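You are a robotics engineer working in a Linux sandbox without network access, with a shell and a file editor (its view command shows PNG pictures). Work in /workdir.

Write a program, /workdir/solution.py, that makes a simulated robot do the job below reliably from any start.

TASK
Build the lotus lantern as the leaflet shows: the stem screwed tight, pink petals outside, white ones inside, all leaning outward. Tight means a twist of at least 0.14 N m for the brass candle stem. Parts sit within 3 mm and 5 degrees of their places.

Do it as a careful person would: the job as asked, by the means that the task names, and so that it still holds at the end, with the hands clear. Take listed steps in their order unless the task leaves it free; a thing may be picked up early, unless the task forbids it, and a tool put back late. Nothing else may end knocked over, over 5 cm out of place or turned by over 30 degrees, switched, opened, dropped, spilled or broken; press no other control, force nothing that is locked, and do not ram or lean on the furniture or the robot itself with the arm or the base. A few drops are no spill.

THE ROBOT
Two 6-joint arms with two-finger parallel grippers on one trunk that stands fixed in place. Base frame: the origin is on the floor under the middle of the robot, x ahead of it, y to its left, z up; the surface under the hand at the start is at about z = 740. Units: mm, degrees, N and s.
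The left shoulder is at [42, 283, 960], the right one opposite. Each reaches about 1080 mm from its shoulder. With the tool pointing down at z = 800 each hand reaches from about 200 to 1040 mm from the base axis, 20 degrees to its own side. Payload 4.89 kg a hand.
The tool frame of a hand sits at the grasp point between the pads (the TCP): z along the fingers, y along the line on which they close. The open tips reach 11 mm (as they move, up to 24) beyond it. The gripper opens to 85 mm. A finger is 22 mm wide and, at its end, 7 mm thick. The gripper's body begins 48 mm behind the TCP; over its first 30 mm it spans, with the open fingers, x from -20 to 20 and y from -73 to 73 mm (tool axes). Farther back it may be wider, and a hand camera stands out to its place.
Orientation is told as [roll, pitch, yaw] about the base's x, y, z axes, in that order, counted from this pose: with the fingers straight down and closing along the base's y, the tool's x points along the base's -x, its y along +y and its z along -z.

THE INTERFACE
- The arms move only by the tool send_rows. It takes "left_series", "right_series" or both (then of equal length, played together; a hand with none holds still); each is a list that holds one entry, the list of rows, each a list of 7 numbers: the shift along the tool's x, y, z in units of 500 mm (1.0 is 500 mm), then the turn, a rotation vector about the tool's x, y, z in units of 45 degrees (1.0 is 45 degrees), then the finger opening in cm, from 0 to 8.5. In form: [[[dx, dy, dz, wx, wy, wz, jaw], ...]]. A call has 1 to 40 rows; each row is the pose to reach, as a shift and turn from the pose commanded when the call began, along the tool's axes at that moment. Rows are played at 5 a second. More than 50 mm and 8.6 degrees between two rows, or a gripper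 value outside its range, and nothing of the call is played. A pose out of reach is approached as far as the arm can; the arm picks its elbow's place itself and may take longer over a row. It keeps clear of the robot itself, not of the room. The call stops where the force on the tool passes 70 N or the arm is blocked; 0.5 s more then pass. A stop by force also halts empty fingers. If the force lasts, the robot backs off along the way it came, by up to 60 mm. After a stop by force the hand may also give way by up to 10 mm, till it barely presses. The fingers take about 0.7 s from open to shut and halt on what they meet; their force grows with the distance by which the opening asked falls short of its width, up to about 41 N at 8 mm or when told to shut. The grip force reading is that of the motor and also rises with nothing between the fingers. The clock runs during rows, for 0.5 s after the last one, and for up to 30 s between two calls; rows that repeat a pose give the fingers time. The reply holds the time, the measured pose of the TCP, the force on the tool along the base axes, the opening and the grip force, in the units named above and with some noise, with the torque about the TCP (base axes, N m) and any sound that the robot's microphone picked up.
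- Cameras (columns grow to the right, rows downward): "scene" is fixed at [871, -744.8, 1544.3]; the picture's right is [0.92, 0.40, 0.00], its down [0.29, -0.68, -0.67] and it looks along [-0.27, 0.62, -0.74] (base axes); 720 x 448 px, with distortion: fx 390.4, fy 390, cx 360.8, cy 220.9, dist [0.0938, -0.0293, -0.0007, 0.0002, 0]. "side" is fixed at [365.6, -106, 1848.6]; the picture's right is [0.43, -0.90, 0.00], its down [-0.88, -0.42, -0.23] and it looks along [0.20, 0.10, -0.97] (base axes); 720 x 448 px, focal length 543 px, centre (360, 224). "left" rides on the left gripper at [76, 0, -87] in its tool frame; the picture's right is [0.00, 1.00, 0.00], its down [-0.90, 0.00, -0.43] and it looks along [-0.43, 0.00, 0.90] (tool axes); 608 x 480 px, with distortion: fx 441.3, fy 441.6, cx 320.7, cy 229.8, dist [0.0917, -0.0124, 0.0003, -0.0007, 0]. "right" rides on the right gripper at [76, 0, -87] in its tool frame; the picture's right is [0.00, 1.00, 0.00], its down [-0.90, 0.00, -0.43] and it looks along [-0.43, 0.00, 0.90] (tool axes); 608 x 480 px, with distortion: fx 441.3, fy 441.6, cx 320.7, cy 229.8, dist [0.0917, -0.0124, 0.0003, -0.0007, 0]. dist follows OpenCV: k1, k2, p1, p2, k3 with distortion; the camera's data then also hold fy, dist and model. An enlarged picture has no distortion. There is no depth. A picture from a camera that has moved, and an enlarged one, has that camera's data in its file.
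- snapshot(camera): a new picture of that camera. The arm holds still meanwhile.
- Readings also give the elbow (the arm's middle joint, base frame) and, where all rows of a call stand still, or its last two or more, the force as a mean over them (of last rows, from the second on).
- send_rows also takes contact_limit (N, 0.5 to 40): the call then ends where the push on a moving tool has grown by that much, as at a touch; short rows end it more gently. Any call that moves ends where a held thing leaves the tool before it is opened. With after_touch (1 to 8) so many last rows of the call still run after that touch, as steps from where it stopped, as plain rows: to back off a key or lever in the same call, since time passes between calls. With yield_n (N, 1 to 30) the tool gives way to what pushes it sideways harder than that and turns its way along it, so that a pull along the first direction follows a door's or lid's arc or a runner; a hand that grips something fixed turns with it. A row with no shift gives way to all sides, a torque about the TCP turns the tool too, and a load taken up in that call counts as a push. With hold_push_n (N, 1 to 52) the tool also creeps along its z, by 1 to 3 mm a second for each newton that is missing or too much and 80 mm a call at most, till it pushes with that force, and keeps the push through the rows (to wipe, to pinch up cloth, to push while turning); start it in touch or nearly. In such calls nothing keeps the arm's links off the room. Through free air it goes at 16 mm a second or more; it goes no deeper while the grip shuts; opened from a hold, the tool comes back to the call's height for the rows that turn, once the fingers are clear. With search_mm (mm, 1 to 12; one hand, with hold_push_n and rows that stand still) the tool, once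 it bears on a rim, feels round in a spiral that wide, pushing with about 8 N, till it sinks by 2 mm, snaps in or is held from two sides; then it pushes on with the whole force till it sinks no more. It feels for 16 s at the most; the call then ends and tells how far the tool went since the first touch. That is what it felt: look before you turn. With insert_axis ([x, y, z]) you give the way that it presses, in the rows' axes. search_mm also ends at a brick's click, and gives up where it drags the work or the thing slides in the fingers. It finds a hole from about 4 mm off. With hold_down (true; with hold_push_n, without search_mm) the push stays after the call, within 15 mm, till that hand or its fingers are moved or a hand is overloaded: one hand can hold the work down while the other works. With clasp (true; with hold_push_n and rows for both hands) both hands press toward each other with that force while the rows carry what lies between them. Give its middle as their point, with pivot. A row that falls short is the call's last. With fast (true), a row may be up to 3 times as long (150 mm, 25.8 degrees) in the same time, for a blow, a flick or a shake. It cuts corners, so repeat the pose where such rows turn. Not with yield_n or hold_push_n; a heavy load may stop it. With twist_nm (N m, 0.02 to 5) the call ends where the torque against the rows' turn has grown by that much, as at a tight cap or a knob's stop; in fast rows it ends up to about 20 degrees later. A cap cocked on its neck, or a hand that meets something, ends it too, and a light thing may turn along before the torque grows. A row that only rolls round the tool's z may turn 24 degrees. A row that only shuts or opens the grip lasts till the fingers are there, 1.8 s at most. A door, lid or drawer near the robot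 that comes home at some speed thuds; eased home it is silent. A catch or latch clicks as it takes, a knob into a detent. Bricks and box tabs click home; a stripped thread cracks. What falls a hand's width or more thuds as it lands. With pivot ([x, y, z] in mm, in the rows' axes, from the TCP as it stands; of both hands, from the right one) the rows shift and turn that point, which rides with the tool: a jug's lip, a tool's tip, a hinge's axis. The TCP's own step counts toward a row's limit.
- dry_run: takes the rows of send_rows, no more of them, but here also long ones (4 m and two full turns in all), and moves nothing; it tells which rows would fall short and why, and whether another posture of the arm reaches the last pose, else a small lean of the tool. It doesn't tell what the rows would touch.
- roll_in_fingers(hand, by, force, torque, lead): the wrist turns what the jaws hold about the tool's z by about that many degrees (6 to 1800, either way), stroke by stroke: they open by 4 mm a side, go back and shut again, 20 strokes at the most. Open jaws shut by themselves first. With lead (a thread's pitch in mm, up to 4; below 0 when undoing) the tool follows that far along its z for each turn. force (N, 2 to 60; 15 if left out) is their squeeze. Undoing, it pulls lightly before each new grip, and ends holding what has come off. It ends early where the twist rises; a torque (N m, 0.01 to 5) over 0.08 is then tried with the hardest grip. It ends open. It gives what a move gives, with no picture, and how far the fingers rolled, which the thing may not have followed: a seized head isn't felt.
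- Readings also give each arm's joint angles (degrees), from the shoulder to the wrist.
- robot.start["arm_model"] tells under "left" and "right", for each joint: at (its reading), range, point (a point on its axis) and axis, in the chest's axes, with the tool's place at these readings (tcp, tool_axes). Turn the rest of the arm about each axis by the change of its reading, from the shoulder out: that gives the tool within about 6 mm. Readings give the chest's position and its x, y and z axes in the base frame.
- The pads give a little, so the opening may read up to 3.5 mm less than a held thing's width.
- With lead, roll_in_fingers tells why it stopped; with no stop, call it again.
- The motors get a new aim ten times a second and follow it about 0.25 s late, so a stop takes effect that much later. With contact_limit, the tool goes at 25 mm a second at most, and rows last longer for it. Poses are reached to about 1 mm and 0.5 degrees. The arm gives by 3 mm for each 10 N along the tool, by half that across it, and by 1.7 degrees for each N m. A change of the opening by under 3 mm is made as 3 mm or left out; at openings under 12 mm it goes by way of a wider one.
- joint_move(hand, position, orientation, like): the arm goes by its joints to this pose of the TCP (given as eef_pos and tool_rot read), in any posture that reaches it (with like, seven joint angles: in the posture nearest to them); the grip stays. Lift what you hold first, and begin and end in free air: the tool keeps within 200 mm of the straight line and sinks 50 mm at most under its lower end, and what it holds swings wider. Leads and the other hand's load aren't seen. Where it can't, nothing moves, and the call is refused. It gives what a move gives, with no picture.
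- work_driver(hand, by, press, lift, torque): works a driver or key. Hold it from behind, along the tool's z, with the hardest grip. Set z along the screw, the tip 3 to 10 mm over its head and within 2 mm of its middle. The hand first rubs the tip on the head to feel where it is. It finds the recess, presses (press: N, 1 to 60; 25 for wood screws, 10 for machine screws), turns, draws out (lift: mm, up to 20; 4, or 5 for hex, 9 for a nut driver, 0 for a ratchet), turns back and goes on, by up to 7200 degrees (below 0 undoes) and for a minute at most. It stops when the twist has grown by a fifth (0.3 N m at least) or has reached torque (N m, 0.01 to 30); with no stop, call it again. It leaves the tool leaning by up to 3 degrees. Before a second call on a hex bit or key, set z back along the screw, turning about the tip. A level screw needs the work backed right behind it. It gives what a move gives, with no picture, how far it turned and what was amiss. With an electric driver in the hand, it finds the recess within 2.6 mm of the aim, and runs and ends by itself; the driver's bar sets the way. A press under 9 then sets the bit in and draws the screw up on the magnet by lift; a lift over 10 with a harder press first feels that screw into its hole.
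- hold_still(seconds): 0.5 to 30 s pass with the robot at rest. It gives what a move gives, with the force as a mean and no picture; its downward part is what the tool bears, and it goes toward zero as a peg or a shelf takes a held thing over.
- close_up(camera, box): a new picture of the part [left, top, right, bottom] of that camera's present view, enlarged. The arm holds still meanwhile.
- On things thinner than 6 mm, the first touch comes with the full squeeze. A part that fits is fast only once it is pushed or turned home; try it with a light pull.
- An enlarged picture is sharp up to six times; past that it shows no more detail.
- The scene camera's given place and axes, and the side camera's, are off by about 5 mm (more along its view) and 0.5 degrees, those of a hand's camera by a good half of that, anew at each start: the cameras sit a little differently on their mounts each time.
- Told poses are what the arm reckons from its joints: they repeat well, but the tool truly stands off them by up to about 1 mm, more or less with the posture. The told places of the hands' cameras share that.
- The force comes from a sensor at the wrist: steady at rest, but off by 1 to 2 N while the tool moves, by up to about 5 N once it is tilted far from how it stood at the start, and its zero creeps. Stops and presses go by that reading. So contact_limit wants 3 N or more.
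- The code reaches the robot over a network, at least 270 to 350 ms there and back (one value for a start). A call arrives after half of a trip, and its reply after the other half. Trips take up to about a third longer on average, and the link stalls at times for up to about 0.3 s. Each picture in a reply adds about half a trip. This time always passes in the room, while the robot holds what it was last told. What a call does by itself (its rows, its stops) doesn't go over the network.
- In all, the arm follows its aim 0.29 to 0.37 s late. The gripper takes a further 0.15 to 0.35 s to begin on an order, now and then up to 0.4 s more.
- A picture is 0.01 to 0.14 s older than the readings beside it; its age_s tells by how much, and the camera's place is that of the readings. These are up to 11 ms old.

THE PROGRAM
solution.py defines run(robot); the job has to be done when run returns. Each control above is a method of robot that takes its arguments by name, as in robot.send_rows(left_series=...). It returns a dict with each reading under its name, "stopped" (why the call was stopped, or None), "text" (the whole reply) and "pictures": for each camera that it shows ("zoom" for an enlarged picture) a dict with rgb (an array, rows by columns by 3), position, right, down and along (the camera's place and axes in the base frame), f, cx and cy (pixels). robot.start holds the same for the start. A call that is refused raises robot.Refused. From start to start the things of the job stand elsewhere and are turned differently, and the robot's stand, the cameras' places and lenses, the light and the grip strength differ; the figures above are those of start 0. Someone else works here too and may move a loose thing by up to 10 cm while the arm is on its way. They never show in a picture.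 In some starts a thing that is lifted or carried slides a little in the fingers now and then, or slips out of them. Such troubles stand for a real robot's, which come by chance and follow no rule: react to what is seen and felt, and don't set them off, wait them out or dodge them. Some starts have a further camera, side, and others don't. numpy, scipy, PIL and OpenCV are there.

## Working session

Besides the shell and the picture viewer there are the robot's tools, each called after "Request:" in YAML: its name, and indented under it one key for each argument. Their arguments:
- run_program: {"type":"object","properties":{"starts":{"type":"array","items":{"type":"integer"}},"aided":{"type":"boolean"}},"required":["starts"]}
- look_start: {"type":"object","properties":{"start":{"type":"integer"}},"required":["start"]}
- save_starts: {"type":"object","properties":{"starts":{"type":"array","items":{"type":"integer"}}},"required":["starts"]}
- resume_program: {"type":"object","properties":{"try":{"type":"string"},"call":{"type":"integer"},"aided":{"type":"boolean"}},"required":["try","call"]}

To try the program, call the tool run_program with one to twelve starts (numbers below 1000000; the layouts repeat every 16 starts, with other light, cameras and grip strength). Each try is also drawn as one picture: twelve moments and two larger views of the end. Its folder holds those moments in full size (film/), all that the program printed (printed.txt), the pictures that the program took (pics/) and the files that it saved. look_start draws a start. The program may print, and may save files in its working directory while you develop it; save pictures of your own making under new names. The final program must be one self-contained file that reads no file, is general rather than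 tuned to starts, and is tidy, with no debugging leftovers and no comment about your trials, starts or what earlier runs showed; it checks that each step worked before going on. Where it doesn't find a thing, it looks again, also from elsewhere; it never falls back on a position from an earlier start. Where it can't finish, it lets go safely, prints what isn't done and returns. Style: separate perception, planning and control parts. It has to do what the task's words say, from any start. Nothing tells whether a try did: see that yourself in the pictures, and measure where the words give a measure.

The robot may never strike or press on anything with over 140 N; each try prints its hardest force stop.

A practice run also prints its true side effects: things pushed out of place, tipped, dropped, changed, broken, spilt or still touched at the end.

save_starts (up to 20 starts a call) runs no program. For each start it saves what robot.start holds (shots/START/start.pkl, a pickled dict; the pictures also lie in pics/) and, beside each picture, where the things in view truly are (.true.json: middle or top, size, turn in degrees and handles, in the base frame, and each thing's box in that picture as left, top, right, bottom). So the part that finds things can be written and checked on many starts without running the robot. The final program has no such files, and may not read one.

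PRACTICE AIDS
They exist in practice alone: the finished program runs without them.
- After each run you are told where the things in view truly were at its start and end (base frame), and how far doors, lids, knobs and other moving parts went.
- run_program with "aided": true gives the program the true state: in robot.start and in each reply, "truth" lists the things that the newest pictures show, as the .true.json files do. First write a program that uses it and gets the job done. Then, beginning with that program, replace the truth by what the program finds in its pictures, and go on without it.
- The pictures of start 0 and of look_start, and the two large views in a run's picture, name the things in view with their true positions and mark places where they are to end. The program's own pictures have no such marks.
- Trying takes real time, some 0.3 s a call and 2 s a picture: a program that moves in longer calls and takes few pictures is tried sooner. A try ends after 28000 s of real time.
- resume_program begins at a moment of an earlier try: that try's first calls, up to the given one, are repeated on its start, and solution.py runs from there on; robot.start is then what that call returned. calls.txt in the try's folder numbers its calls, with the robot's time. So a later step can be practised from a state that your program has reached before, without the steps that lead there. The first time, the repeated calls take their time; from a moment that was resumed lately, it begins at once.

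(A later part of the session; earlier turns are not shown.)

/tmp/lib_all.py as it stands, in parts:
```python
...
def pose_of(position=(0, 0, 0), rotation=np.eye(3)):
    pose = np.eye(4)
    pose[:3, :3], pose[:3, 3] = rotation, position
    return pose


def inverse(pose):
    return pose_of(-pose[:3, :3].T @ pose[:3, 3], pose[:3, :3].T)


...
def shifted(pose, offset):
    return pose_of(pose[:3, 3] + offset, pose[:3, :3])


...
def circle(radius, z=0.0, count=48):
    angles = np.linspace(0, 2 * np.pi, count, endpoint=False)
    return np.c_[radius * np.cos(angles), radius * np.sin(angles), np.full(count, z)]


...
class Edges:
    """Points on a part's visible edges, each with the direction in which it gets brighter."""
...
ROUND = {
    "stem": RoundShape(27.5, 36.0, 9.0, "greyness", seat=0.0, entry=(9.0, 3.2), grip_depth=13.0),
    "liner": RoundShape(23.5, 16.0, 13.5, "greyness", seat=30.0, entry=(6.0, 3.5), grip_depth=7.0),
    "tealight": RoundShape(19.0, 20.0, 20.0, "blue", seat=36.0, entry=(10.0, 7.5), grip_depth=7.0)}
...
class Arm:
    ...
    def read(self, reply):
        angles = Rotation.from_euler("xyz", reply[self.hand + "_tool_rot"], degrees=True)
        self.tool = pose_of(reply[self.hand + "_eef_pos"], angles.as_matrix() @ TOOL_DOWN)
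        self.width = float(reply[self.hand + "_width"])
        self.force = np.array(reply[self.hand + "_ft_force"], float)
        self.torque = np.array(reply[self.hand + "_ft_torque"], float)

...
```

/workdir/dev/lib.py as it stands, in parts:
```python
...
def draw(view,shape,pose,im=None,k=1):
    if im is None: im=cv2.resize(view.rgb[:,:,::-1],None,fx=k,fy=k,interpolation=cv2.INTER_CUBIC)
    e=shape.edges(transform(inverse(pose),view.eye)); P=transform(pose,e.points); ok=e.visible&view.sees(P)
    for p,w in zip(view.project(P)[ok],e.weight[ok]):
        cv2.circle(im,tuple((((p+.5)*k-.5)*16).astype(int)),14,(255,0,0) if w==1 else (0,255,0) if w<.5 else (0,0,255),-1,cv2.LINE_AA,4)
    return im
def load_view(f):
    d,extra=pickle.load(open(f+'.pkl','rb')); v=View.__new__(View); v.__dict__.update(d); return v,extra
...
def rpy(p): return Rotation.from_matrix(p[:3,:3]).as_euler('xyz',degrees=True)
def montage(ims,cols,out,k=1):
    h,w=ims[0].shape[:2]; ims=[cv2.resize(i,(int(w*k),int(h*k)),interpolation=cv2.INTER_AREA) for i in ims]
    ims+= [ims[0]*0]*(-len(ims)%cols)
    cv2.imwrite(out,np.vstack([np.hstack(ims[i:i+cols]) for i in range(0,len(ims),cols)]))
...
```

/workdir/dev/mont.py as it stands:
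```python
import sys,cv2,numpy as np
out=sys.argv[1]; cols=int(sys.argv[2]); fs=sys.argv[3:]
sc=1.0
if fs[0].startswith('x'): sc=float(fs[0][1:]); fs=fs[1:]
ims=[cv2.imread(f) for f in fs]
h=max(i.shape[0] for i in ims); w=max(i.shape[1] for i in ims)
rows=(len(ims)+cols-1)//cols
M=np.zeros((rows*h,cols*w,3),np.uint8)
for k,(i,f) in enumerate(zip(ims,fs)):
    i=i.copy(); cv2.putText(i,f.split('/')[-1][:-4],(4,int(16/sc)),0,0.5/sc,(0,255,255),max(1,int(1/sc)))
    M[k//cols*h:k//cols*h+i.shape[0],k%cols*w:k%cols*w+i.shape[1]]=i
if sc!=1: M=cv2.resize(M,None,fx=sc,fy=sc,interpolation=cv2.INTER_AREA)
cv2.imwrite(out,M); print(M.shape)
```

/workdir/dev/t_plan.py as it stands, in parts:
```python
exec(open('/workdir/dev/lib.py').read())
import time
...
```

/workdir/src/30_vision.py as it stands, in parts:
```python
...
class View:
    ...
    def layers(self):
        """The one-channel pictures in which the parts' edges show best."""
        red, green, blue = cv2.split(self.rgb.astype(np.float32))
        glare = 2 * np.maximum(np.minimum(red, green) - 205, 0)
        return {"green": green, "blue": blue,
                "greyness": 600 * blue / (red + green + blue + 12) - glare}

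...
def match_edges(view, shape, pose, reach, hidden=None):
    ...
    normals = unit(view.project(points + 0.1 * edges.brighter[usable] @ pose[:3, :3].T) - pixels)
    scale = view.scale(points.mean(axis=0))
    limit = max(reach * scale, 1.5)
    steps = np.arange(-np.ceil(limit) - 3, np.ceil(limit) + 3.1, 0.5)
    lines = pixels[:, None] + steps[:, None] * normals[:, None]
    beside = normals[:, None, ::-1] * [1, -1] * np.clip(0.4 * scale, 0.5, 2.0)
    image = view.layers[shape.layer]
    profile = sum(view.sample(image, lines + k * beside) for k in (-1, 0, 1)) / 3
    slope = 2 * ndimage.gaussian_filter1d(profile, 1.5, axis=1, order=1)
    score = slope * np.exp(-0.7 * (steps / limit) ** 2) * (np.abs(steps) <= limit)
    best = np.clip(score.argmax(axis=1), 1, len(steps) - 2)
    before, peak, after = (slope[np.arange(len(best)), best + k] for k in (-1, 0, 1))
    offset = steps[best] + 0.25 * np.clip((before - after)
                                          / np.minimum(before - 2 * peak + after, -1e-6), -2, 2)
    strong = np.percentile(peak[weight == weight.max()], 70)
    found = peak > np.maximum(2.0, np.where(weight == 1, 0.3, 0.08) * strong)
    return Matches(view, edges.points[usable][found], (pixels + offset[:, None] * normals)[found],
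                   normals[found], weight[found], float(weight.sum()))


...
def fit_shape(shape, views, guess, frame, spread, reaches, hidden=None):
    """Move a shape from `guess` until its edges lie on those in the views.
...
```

View /tmp/m.png

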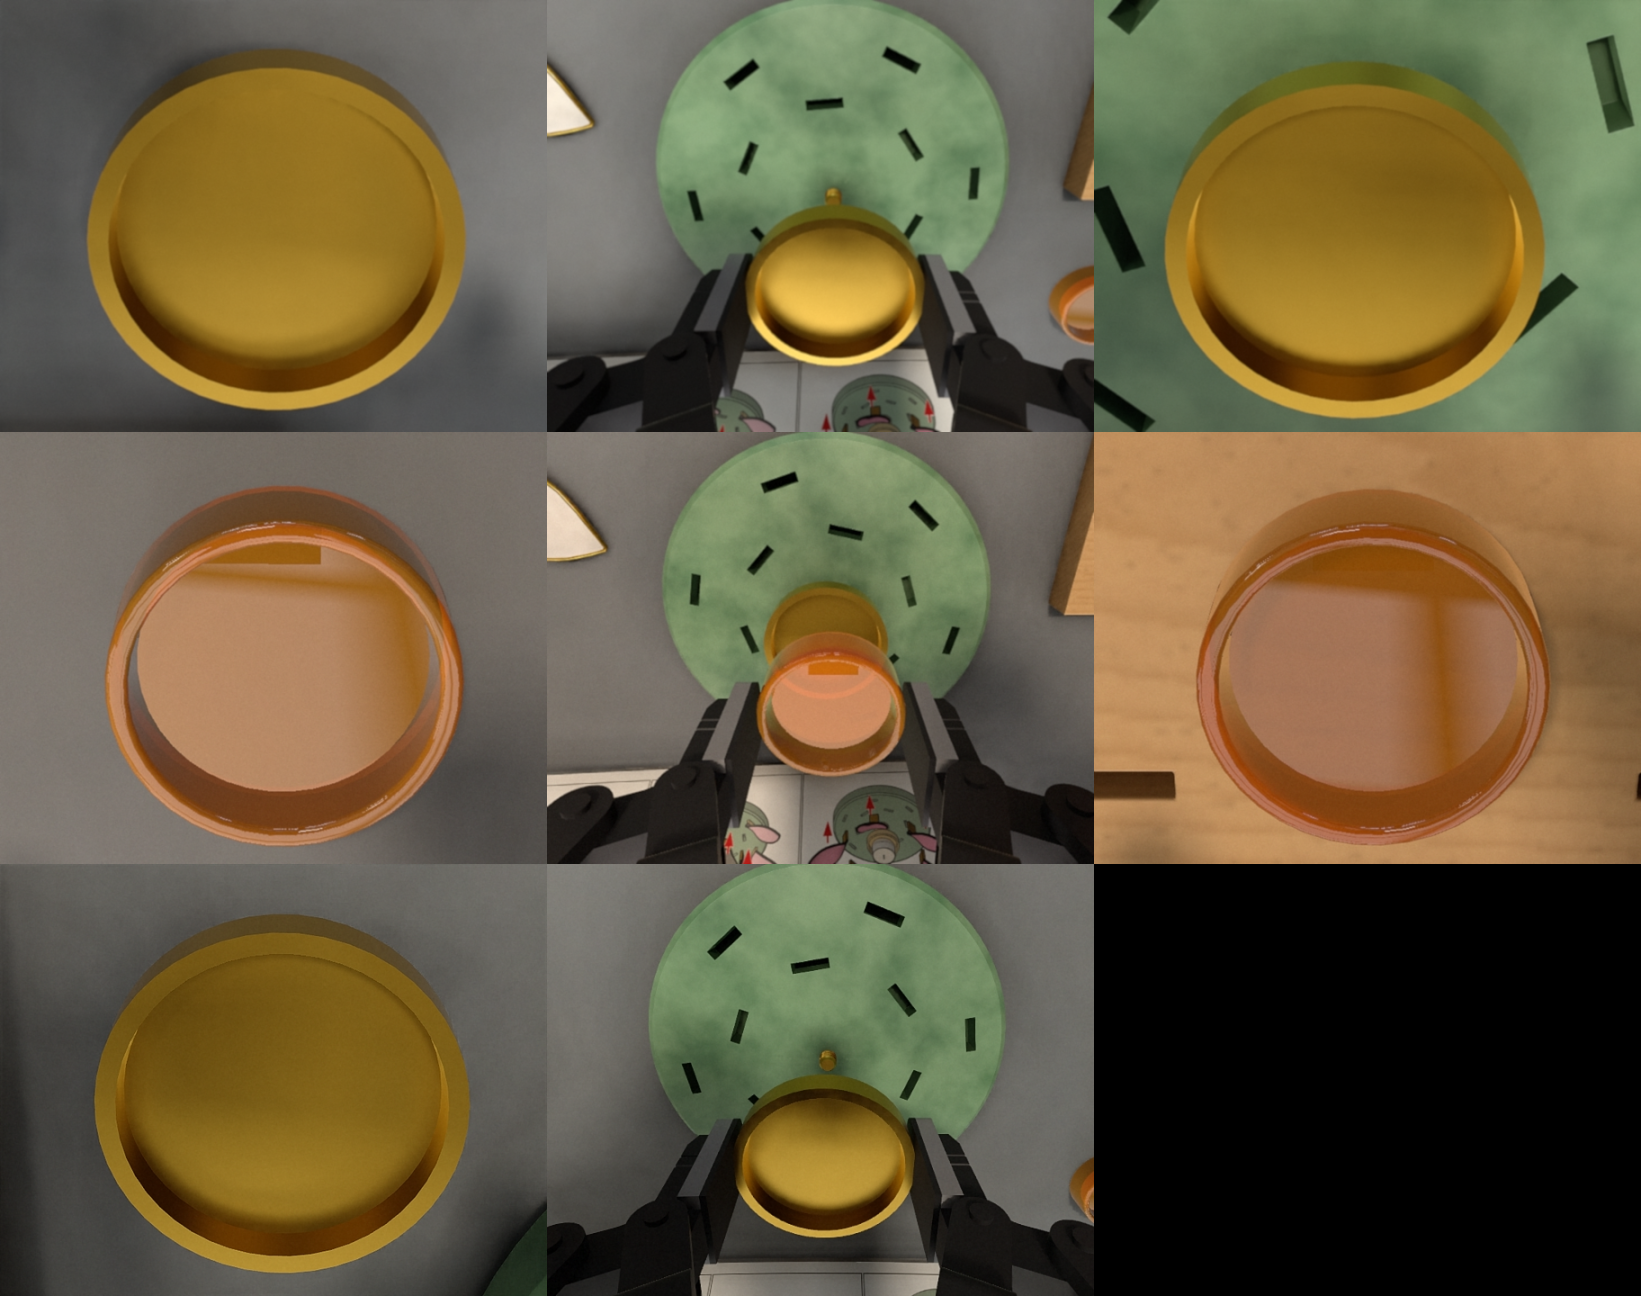

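```bash
cd /workdir && python3 - <<'E'
import re
p='src/30_vision.py'; s=open(p).read()
s=s.replace('''        """The one-channel pictures in which the parts' edges show best."""
        red, green, blue = cv2.split(self.rgb.astype(np.float32))
        glare = 2 * np.maximum(np.minimum(red, green) - 205, 0)
        return {"green": green, "blue": blue,
                "greyness": 600 * blue / (red + green + blue + 12) - glare}''','''        """The pictures in which the parts' edges show best."""
        rgb = self.rgb.astype(np.float32)
        red, green, blue = cv2.split(rgb)
        glare = 2 * np.maximum(np.minimum(red, green) - 205, 0)
        return {"green": green, "blue": blue, "colour": 100 * np.log(rgb + 25),
                "greyness": 600 * blue / (red + green + blue + 12) - glare}''')
s=s.replace('''    slope = 2 * ndimage.gaussian_filter1d(profile, 1.5, axis=1, order=1)
''','''    slope = 2 * ndimage.gaussian_filter1d(profile, 1.5, axis=1, order=1)
    if slope.ndim == 3:                 # any change of colour will do, whichever way
        slope = np.linalg.norm(slope, axis=2)
''')
open(p,'w').write(s)
E
cat > /tmp/a.py <<'E'
import sys; sys.path.insert(0,'/workdir/dev')
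from lib import *
import lib
class Ring(RoundShape):
    layer='colour'; slack=0.25
    def edges(self, eye):
        out=circle(1.0); n=len(out)
        near=np.sum(out*(eye-self.radius*out),axis=1)>0.15*np.linalg.norm(eye)
        pts=np.r_[circle(self.radius,self.dz),circle(self.inner,self.dz),circle(self.radius,-self.wall)]
        return Edges(pts,np.r_[out,out,out],np.r_[np.ones(2*n,bool),near],np.full(3*n,0.999))
def ring(kind,inner,dz,wall):
    r=Ring.__new__(Ring); r.__dict__.update(ROUND[kind].__dict__); r.layer='colour'; r.inner=inner; r.dz=dz; r.wall=wall; return r
R={'stem':ring('stem',24,0,9),'liner':ring('liner',20.9,-1.2,16)}
ims=[]
for s,n,kind,mode in ((64,13,'stem','l'),(64,14,'stem','h'),(64,15,'stem','s'),(64,16,'liner','l'),(64,17,'liner','h'),(64,42,'liner','l'),(64,61,'liner','l'),(65,20,'stem','l'),(65,21,'stem','h')):
    v,e=load_view('/workdir/runs/017_start%d/v%03d'%(s,n))
    sc=e['scene']
    if mode=='l': g=[p for k,p,_ in sc['loose'] if k==kind][0]; sp=(4,4,0.2,.01,.01,.01)
    elif mode=='h': a=e['arms'][v.hand]; g=a[0]@a[3][1]; sp=(2,0.3,2,1,3,.01)
    else: g=pose_of([*sc['base'][:2,3],800]); sp=(2,2,2,2,2,.01)
    res=[]
    for d in ([0,0,0],[2,0,0],[-2,1,0],[0,-2,0]):
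        g2=shifted(g,d if mode!='h' else [d[0],0,d[1]])
        f=fit_shape(R[kind],[v],g2,g2,sp,(4,3,2,1,0.6))
        res.append('%.2f %s %s'%(f.support,(inverse(g)@f.pose)[:3,3].round(1),rpy(inverse(g)@f.pose)[:2].round(1)))
        if len(res)==1: ims.append(draw(v,R[kind],f.pose))
    print(s,n,kind,mode,' | '.join(res))
montage(ims,3,'/tmp/m.png',0.9)
E
OMP_NUM_THREADS=1 python3 /tmp/a.py
```

```text
64 13 stem l 0.70 [0.8 0.3 0.3] [-0. -0.] | 0.70 [0.8 0.3 0.3] [-0. -0.] | 0.39 [-2.1  1.  -0.1] [-0.  0.] | 0.70 [0.8 0.3 0.3] [-0. -0.]
64 14 stem h 0.82 [-0.9  0.   0.3] [0.1 0.2] | 0.82 [-0.9  0.   0.3] [0.1 0.2] | 0.83 [-1.   0.   0.4] [0.1 0.3] | 0.82 [-0.9  0.   0.3] [0.1 0.2]
64 15 stem s 0.37 [-1.  -0.5  0.4] [ 0.3 -0.4] | 0.83 [ 2.1 -2.   0.8] [ 0.2 -0.5] | 0.37 [-1.3 -0.5  0.9] [0.7 0.1] | 0.46 [ 0.2 -1.6 -2.4] [ 0.6 -1.2]
64 16 liner l 0.83 [2.4 1.  0. ] [0. 0.] | 0.81 [2.4 1.  0. ] [0. 0.] | 0.48 [-0.4  1.7  0. ] [-0. -0.] | 0.81 [2.4 1.  0. ] [0. 0.]
64 17 liner h 0.74 [0.1 0.  1.4] [ 0.2 -1. ] | 0.80 [0.1 0.1 2.1] [-0.   1.5] | 0.75 [0.  0.  1.5] [ 0.2 -1.1] | 0.74 [0.1 0.  1.2] [ 0.2 -1. ]
64 42 liner l 0.77 [ 2.7  0.3 -0.1] [0. 0.] | 0.78 [ 2.7  0.3 -0.1] [-0.  0.] | 0.41 [0.2 1.1 0. ] [-0. -0.] | 0.77 [ 2.6  0.3 -0.1] [-0.  0.]
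64 61 liner l 0.74 [ 2.7  0.4 -0.1] [0. 0.] | 0.77 [ 2.7  0.4 -0.1] [0. 0.] | 0.42 [-0.   1.2  0. ] [-0. -0.] | 0.71 [ 2.6  0.3 -0.1] [-0.  0.]
65 20 stem l 0.78 [ 1.2  1.1 -0.1] [-0. -0.] | 0.78 [ 1.2  1.1 -0.1] [-0. -0.] | 0.40 [-1.6  0.3 -0. ] [-0.  0.] | 0.78 [ 1.2  1.  -0. ] [-0. -0.]
65 21 stem h 0.83 [-0.1 -0.2 -0.3] [ 0.  -0.1] | 0.82 [-0.1 -0.2 -0.4] [ 0.  -0.2] | 0.83 [-0.3 -0.2 -0. ] [-0.   0.1] | 0.82 [-0.  -0.2 -0.4] [ 0.  -0.2]
```

View /tmp/m.png

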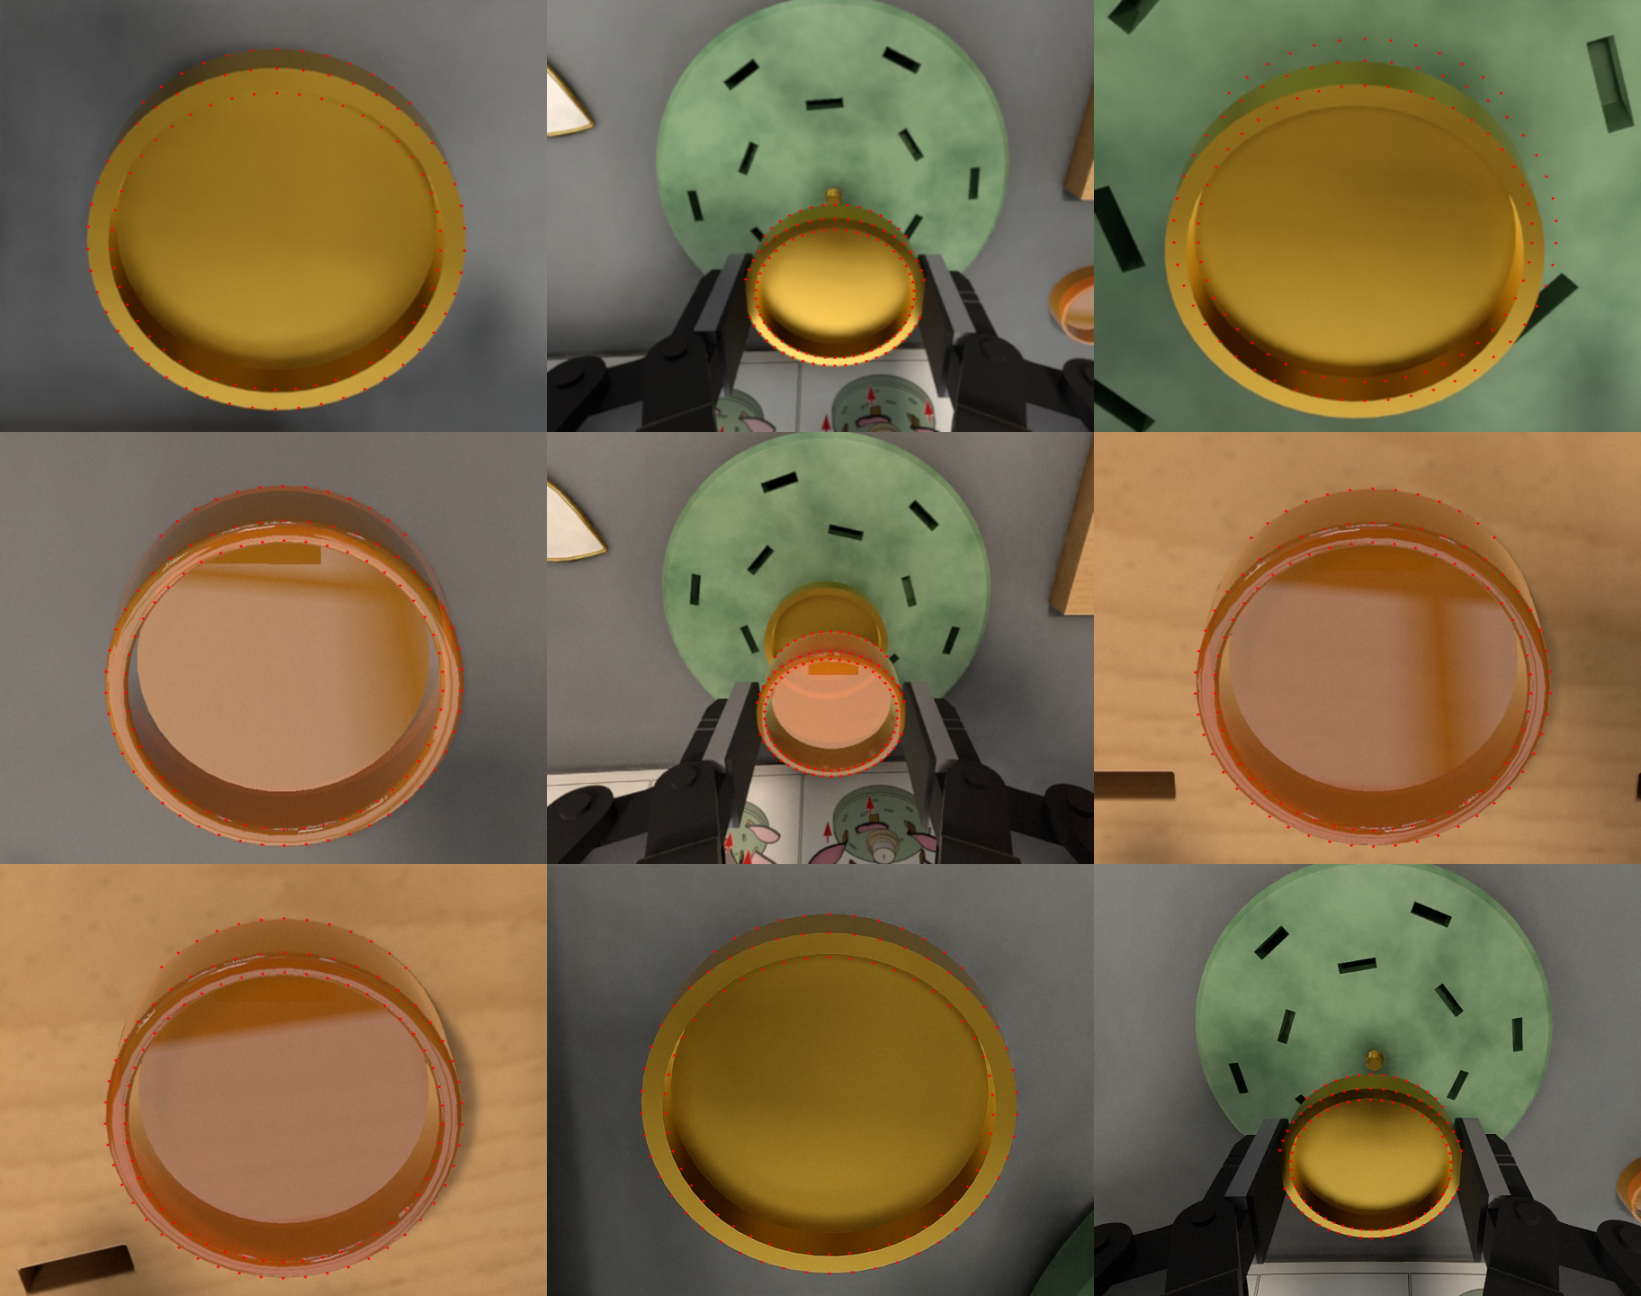

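```bash
cd /workdir && for r in 003_start3 004_start3 005_start0 006_start0 009_start0 010_start0 011_start0 012_start0; do echo $r $(ls runs/$r/pics | grep -c png) $(ls runs/$r | head -30 | tr '\n' ' '); done; grep -n -i "tealight" dev/x*.py dev/e*.py | head
```

```text
003_start3 4 film film.png pics printed.txt solution.py
004_start3 36 calls.txt film film.png li0.pkl li0.png li1.pkl li1.png pics pl0.pkl pl0.png pl1.pkl pl1.png pl2.pkl pl2.png pl3.pkl pl3.png pl4.pkl pl4.png pr0.pkl pr0.png pr1.pkl pr1.png pr2.pkl pr2.png printed.txt ps0.pkl ps0.png ps1.pkl ps1.png ps2.pkl
005_start0 28 bl0.pkl bl0.png bl1.pkl bl1.png bl2.pkl bl2.png bl3.pkl bl3.png bl4.pkl bl4.png bl5.pkl bl5.png bl6.pkl bl6.png bl7.pkl bl7.png bl8.pkl bl8.png bl9.pkl bl9.png br0.pkl br0.png br1.pkl br1.png br2.pkl br2.png br3.pkl br3.png br4.pkl br4.png
006_start0 6 calls.txt film film.png pics printed.txt solution.py
009_start0 26 calib.pkl calls.txt film film.png pics printed.txt solution.py stem_done.pkl stem_done.png stem_held.pkl stem_held.png stem_side0.pkl stem_side0.png stem_side1.pkl stem_side1.png stem_side2.pkl stem_side2.png stem_side3.pkl stem_side3.png stem_side4.pkl stem_side4.png stem_side5.pkl stem_side5.png stem_side6.pkl stem_side6.png stem_side7.pkl stem_side7.png
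010_start0 18 calls.txt film film.png in0.pkl in0.png in1.pkl in1.png liner_done.pkl liner_done.png liner_held.pkl liner_held.png liner_in.pkl liner_in.png out0.pkl out0.png out1.pkl out1.png out2.pkl out2.png out3.pkl out3.png out4.pkl out4.png out5.pkl out5.png pics pink_hand.png pink_table.png printed.txt solution.py
011_start0 11 calls.txt film film.png hover.pkl hover.png hover_fit.png in0.pkl in0.png in1.pkl in1.png inserted.pkl inserted.png out0.pkl out0.png out1.pkl out1.png out2.pkl out2.png out3.pkl out3.png out4.pkl out4.png out5.pkl out5.png pics pink_hand.png pink_table.png printed.txt solution.py
012_start0 24 calls.txt film film.png hover.pkl hover.png hover_fit.png inserted.pkl inserted.png out0.pkl out0.png out1.pkl out1.png out2.pkl out2.png out3.pkl out3.png out4.pkl out4.png outb0.pkl outb0.png outb1.pkl outb1.png outb2.pkl outb2.png outb3.pkl outb3.png outb4.pkl outb4.png pics pink_free.png
```

```bash
cd /workdir && ls runs/010_start0/*.png runs/004_start3/*.png | tr '\n' ' '; python3 dev/mont.py /tmp/m.png 3 x0.8 runs/010_start0/tea*.png runs/004_start3/te*.png 2>&1 | tail -1
```

```text
runs/004_start3/film.png runs/004_start3/li0.png runs/004_start3/li1.png runs/004_start3/pl0.png runs/004_start3/pl1.png runs/004_start3/pl2.png runs/004_start3/pl3.png runs/004_start3/pl4.png runs/004_start3/pr0.png runs/004_start3/pr1.png runs/004_start3/pr2.png runs/004_start3/ps0.png runs/004_start3/ps1.png runs/004_start3/ps2.png runs/004_start3/ps3.png runs/004_start3/ps4.png runs/004_start3/ps5.png runs/004_start3/ps6.png runs/004_start3/te0.png runs/004_start3/te1.png runs/004_start3/wl0.png runs/004_start3/wl1.png runs/004_start3/wl2.png runs/004_start3/wl3.png runs/004_start3/wl4.png runs/004_start3/wr0.png runs/004_start3/wr1.png runs/004_start3/wr2.png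 runs/004_start3/ws0.png runs/004_start3/ws1.png runs/004_start3/ws2.png runs/004_start3/ws3.png runs/004_start3/ws4.png runs/010_start0/film.png runs/010_start0/in0.png runs/010_start0/in1.png runs/010_start0/liner_done.png runs/010_start0/liner_held.png runs/010_start0/liner_in.png runs/010_start0/out0.png runs/010_start0/out1.png runs/010_start0/out2.png runs/010_start0/out3.png runs/010_start0/out4.png runs/010_start0/out5.png runs/010_start0/pink_hand.png runs/010_start0/pink_table.png runs/010_start0/tea_done.png runs/010_start0/tea_held.png runs/010_start0/tea_in.png (768, 1459, 3)
```

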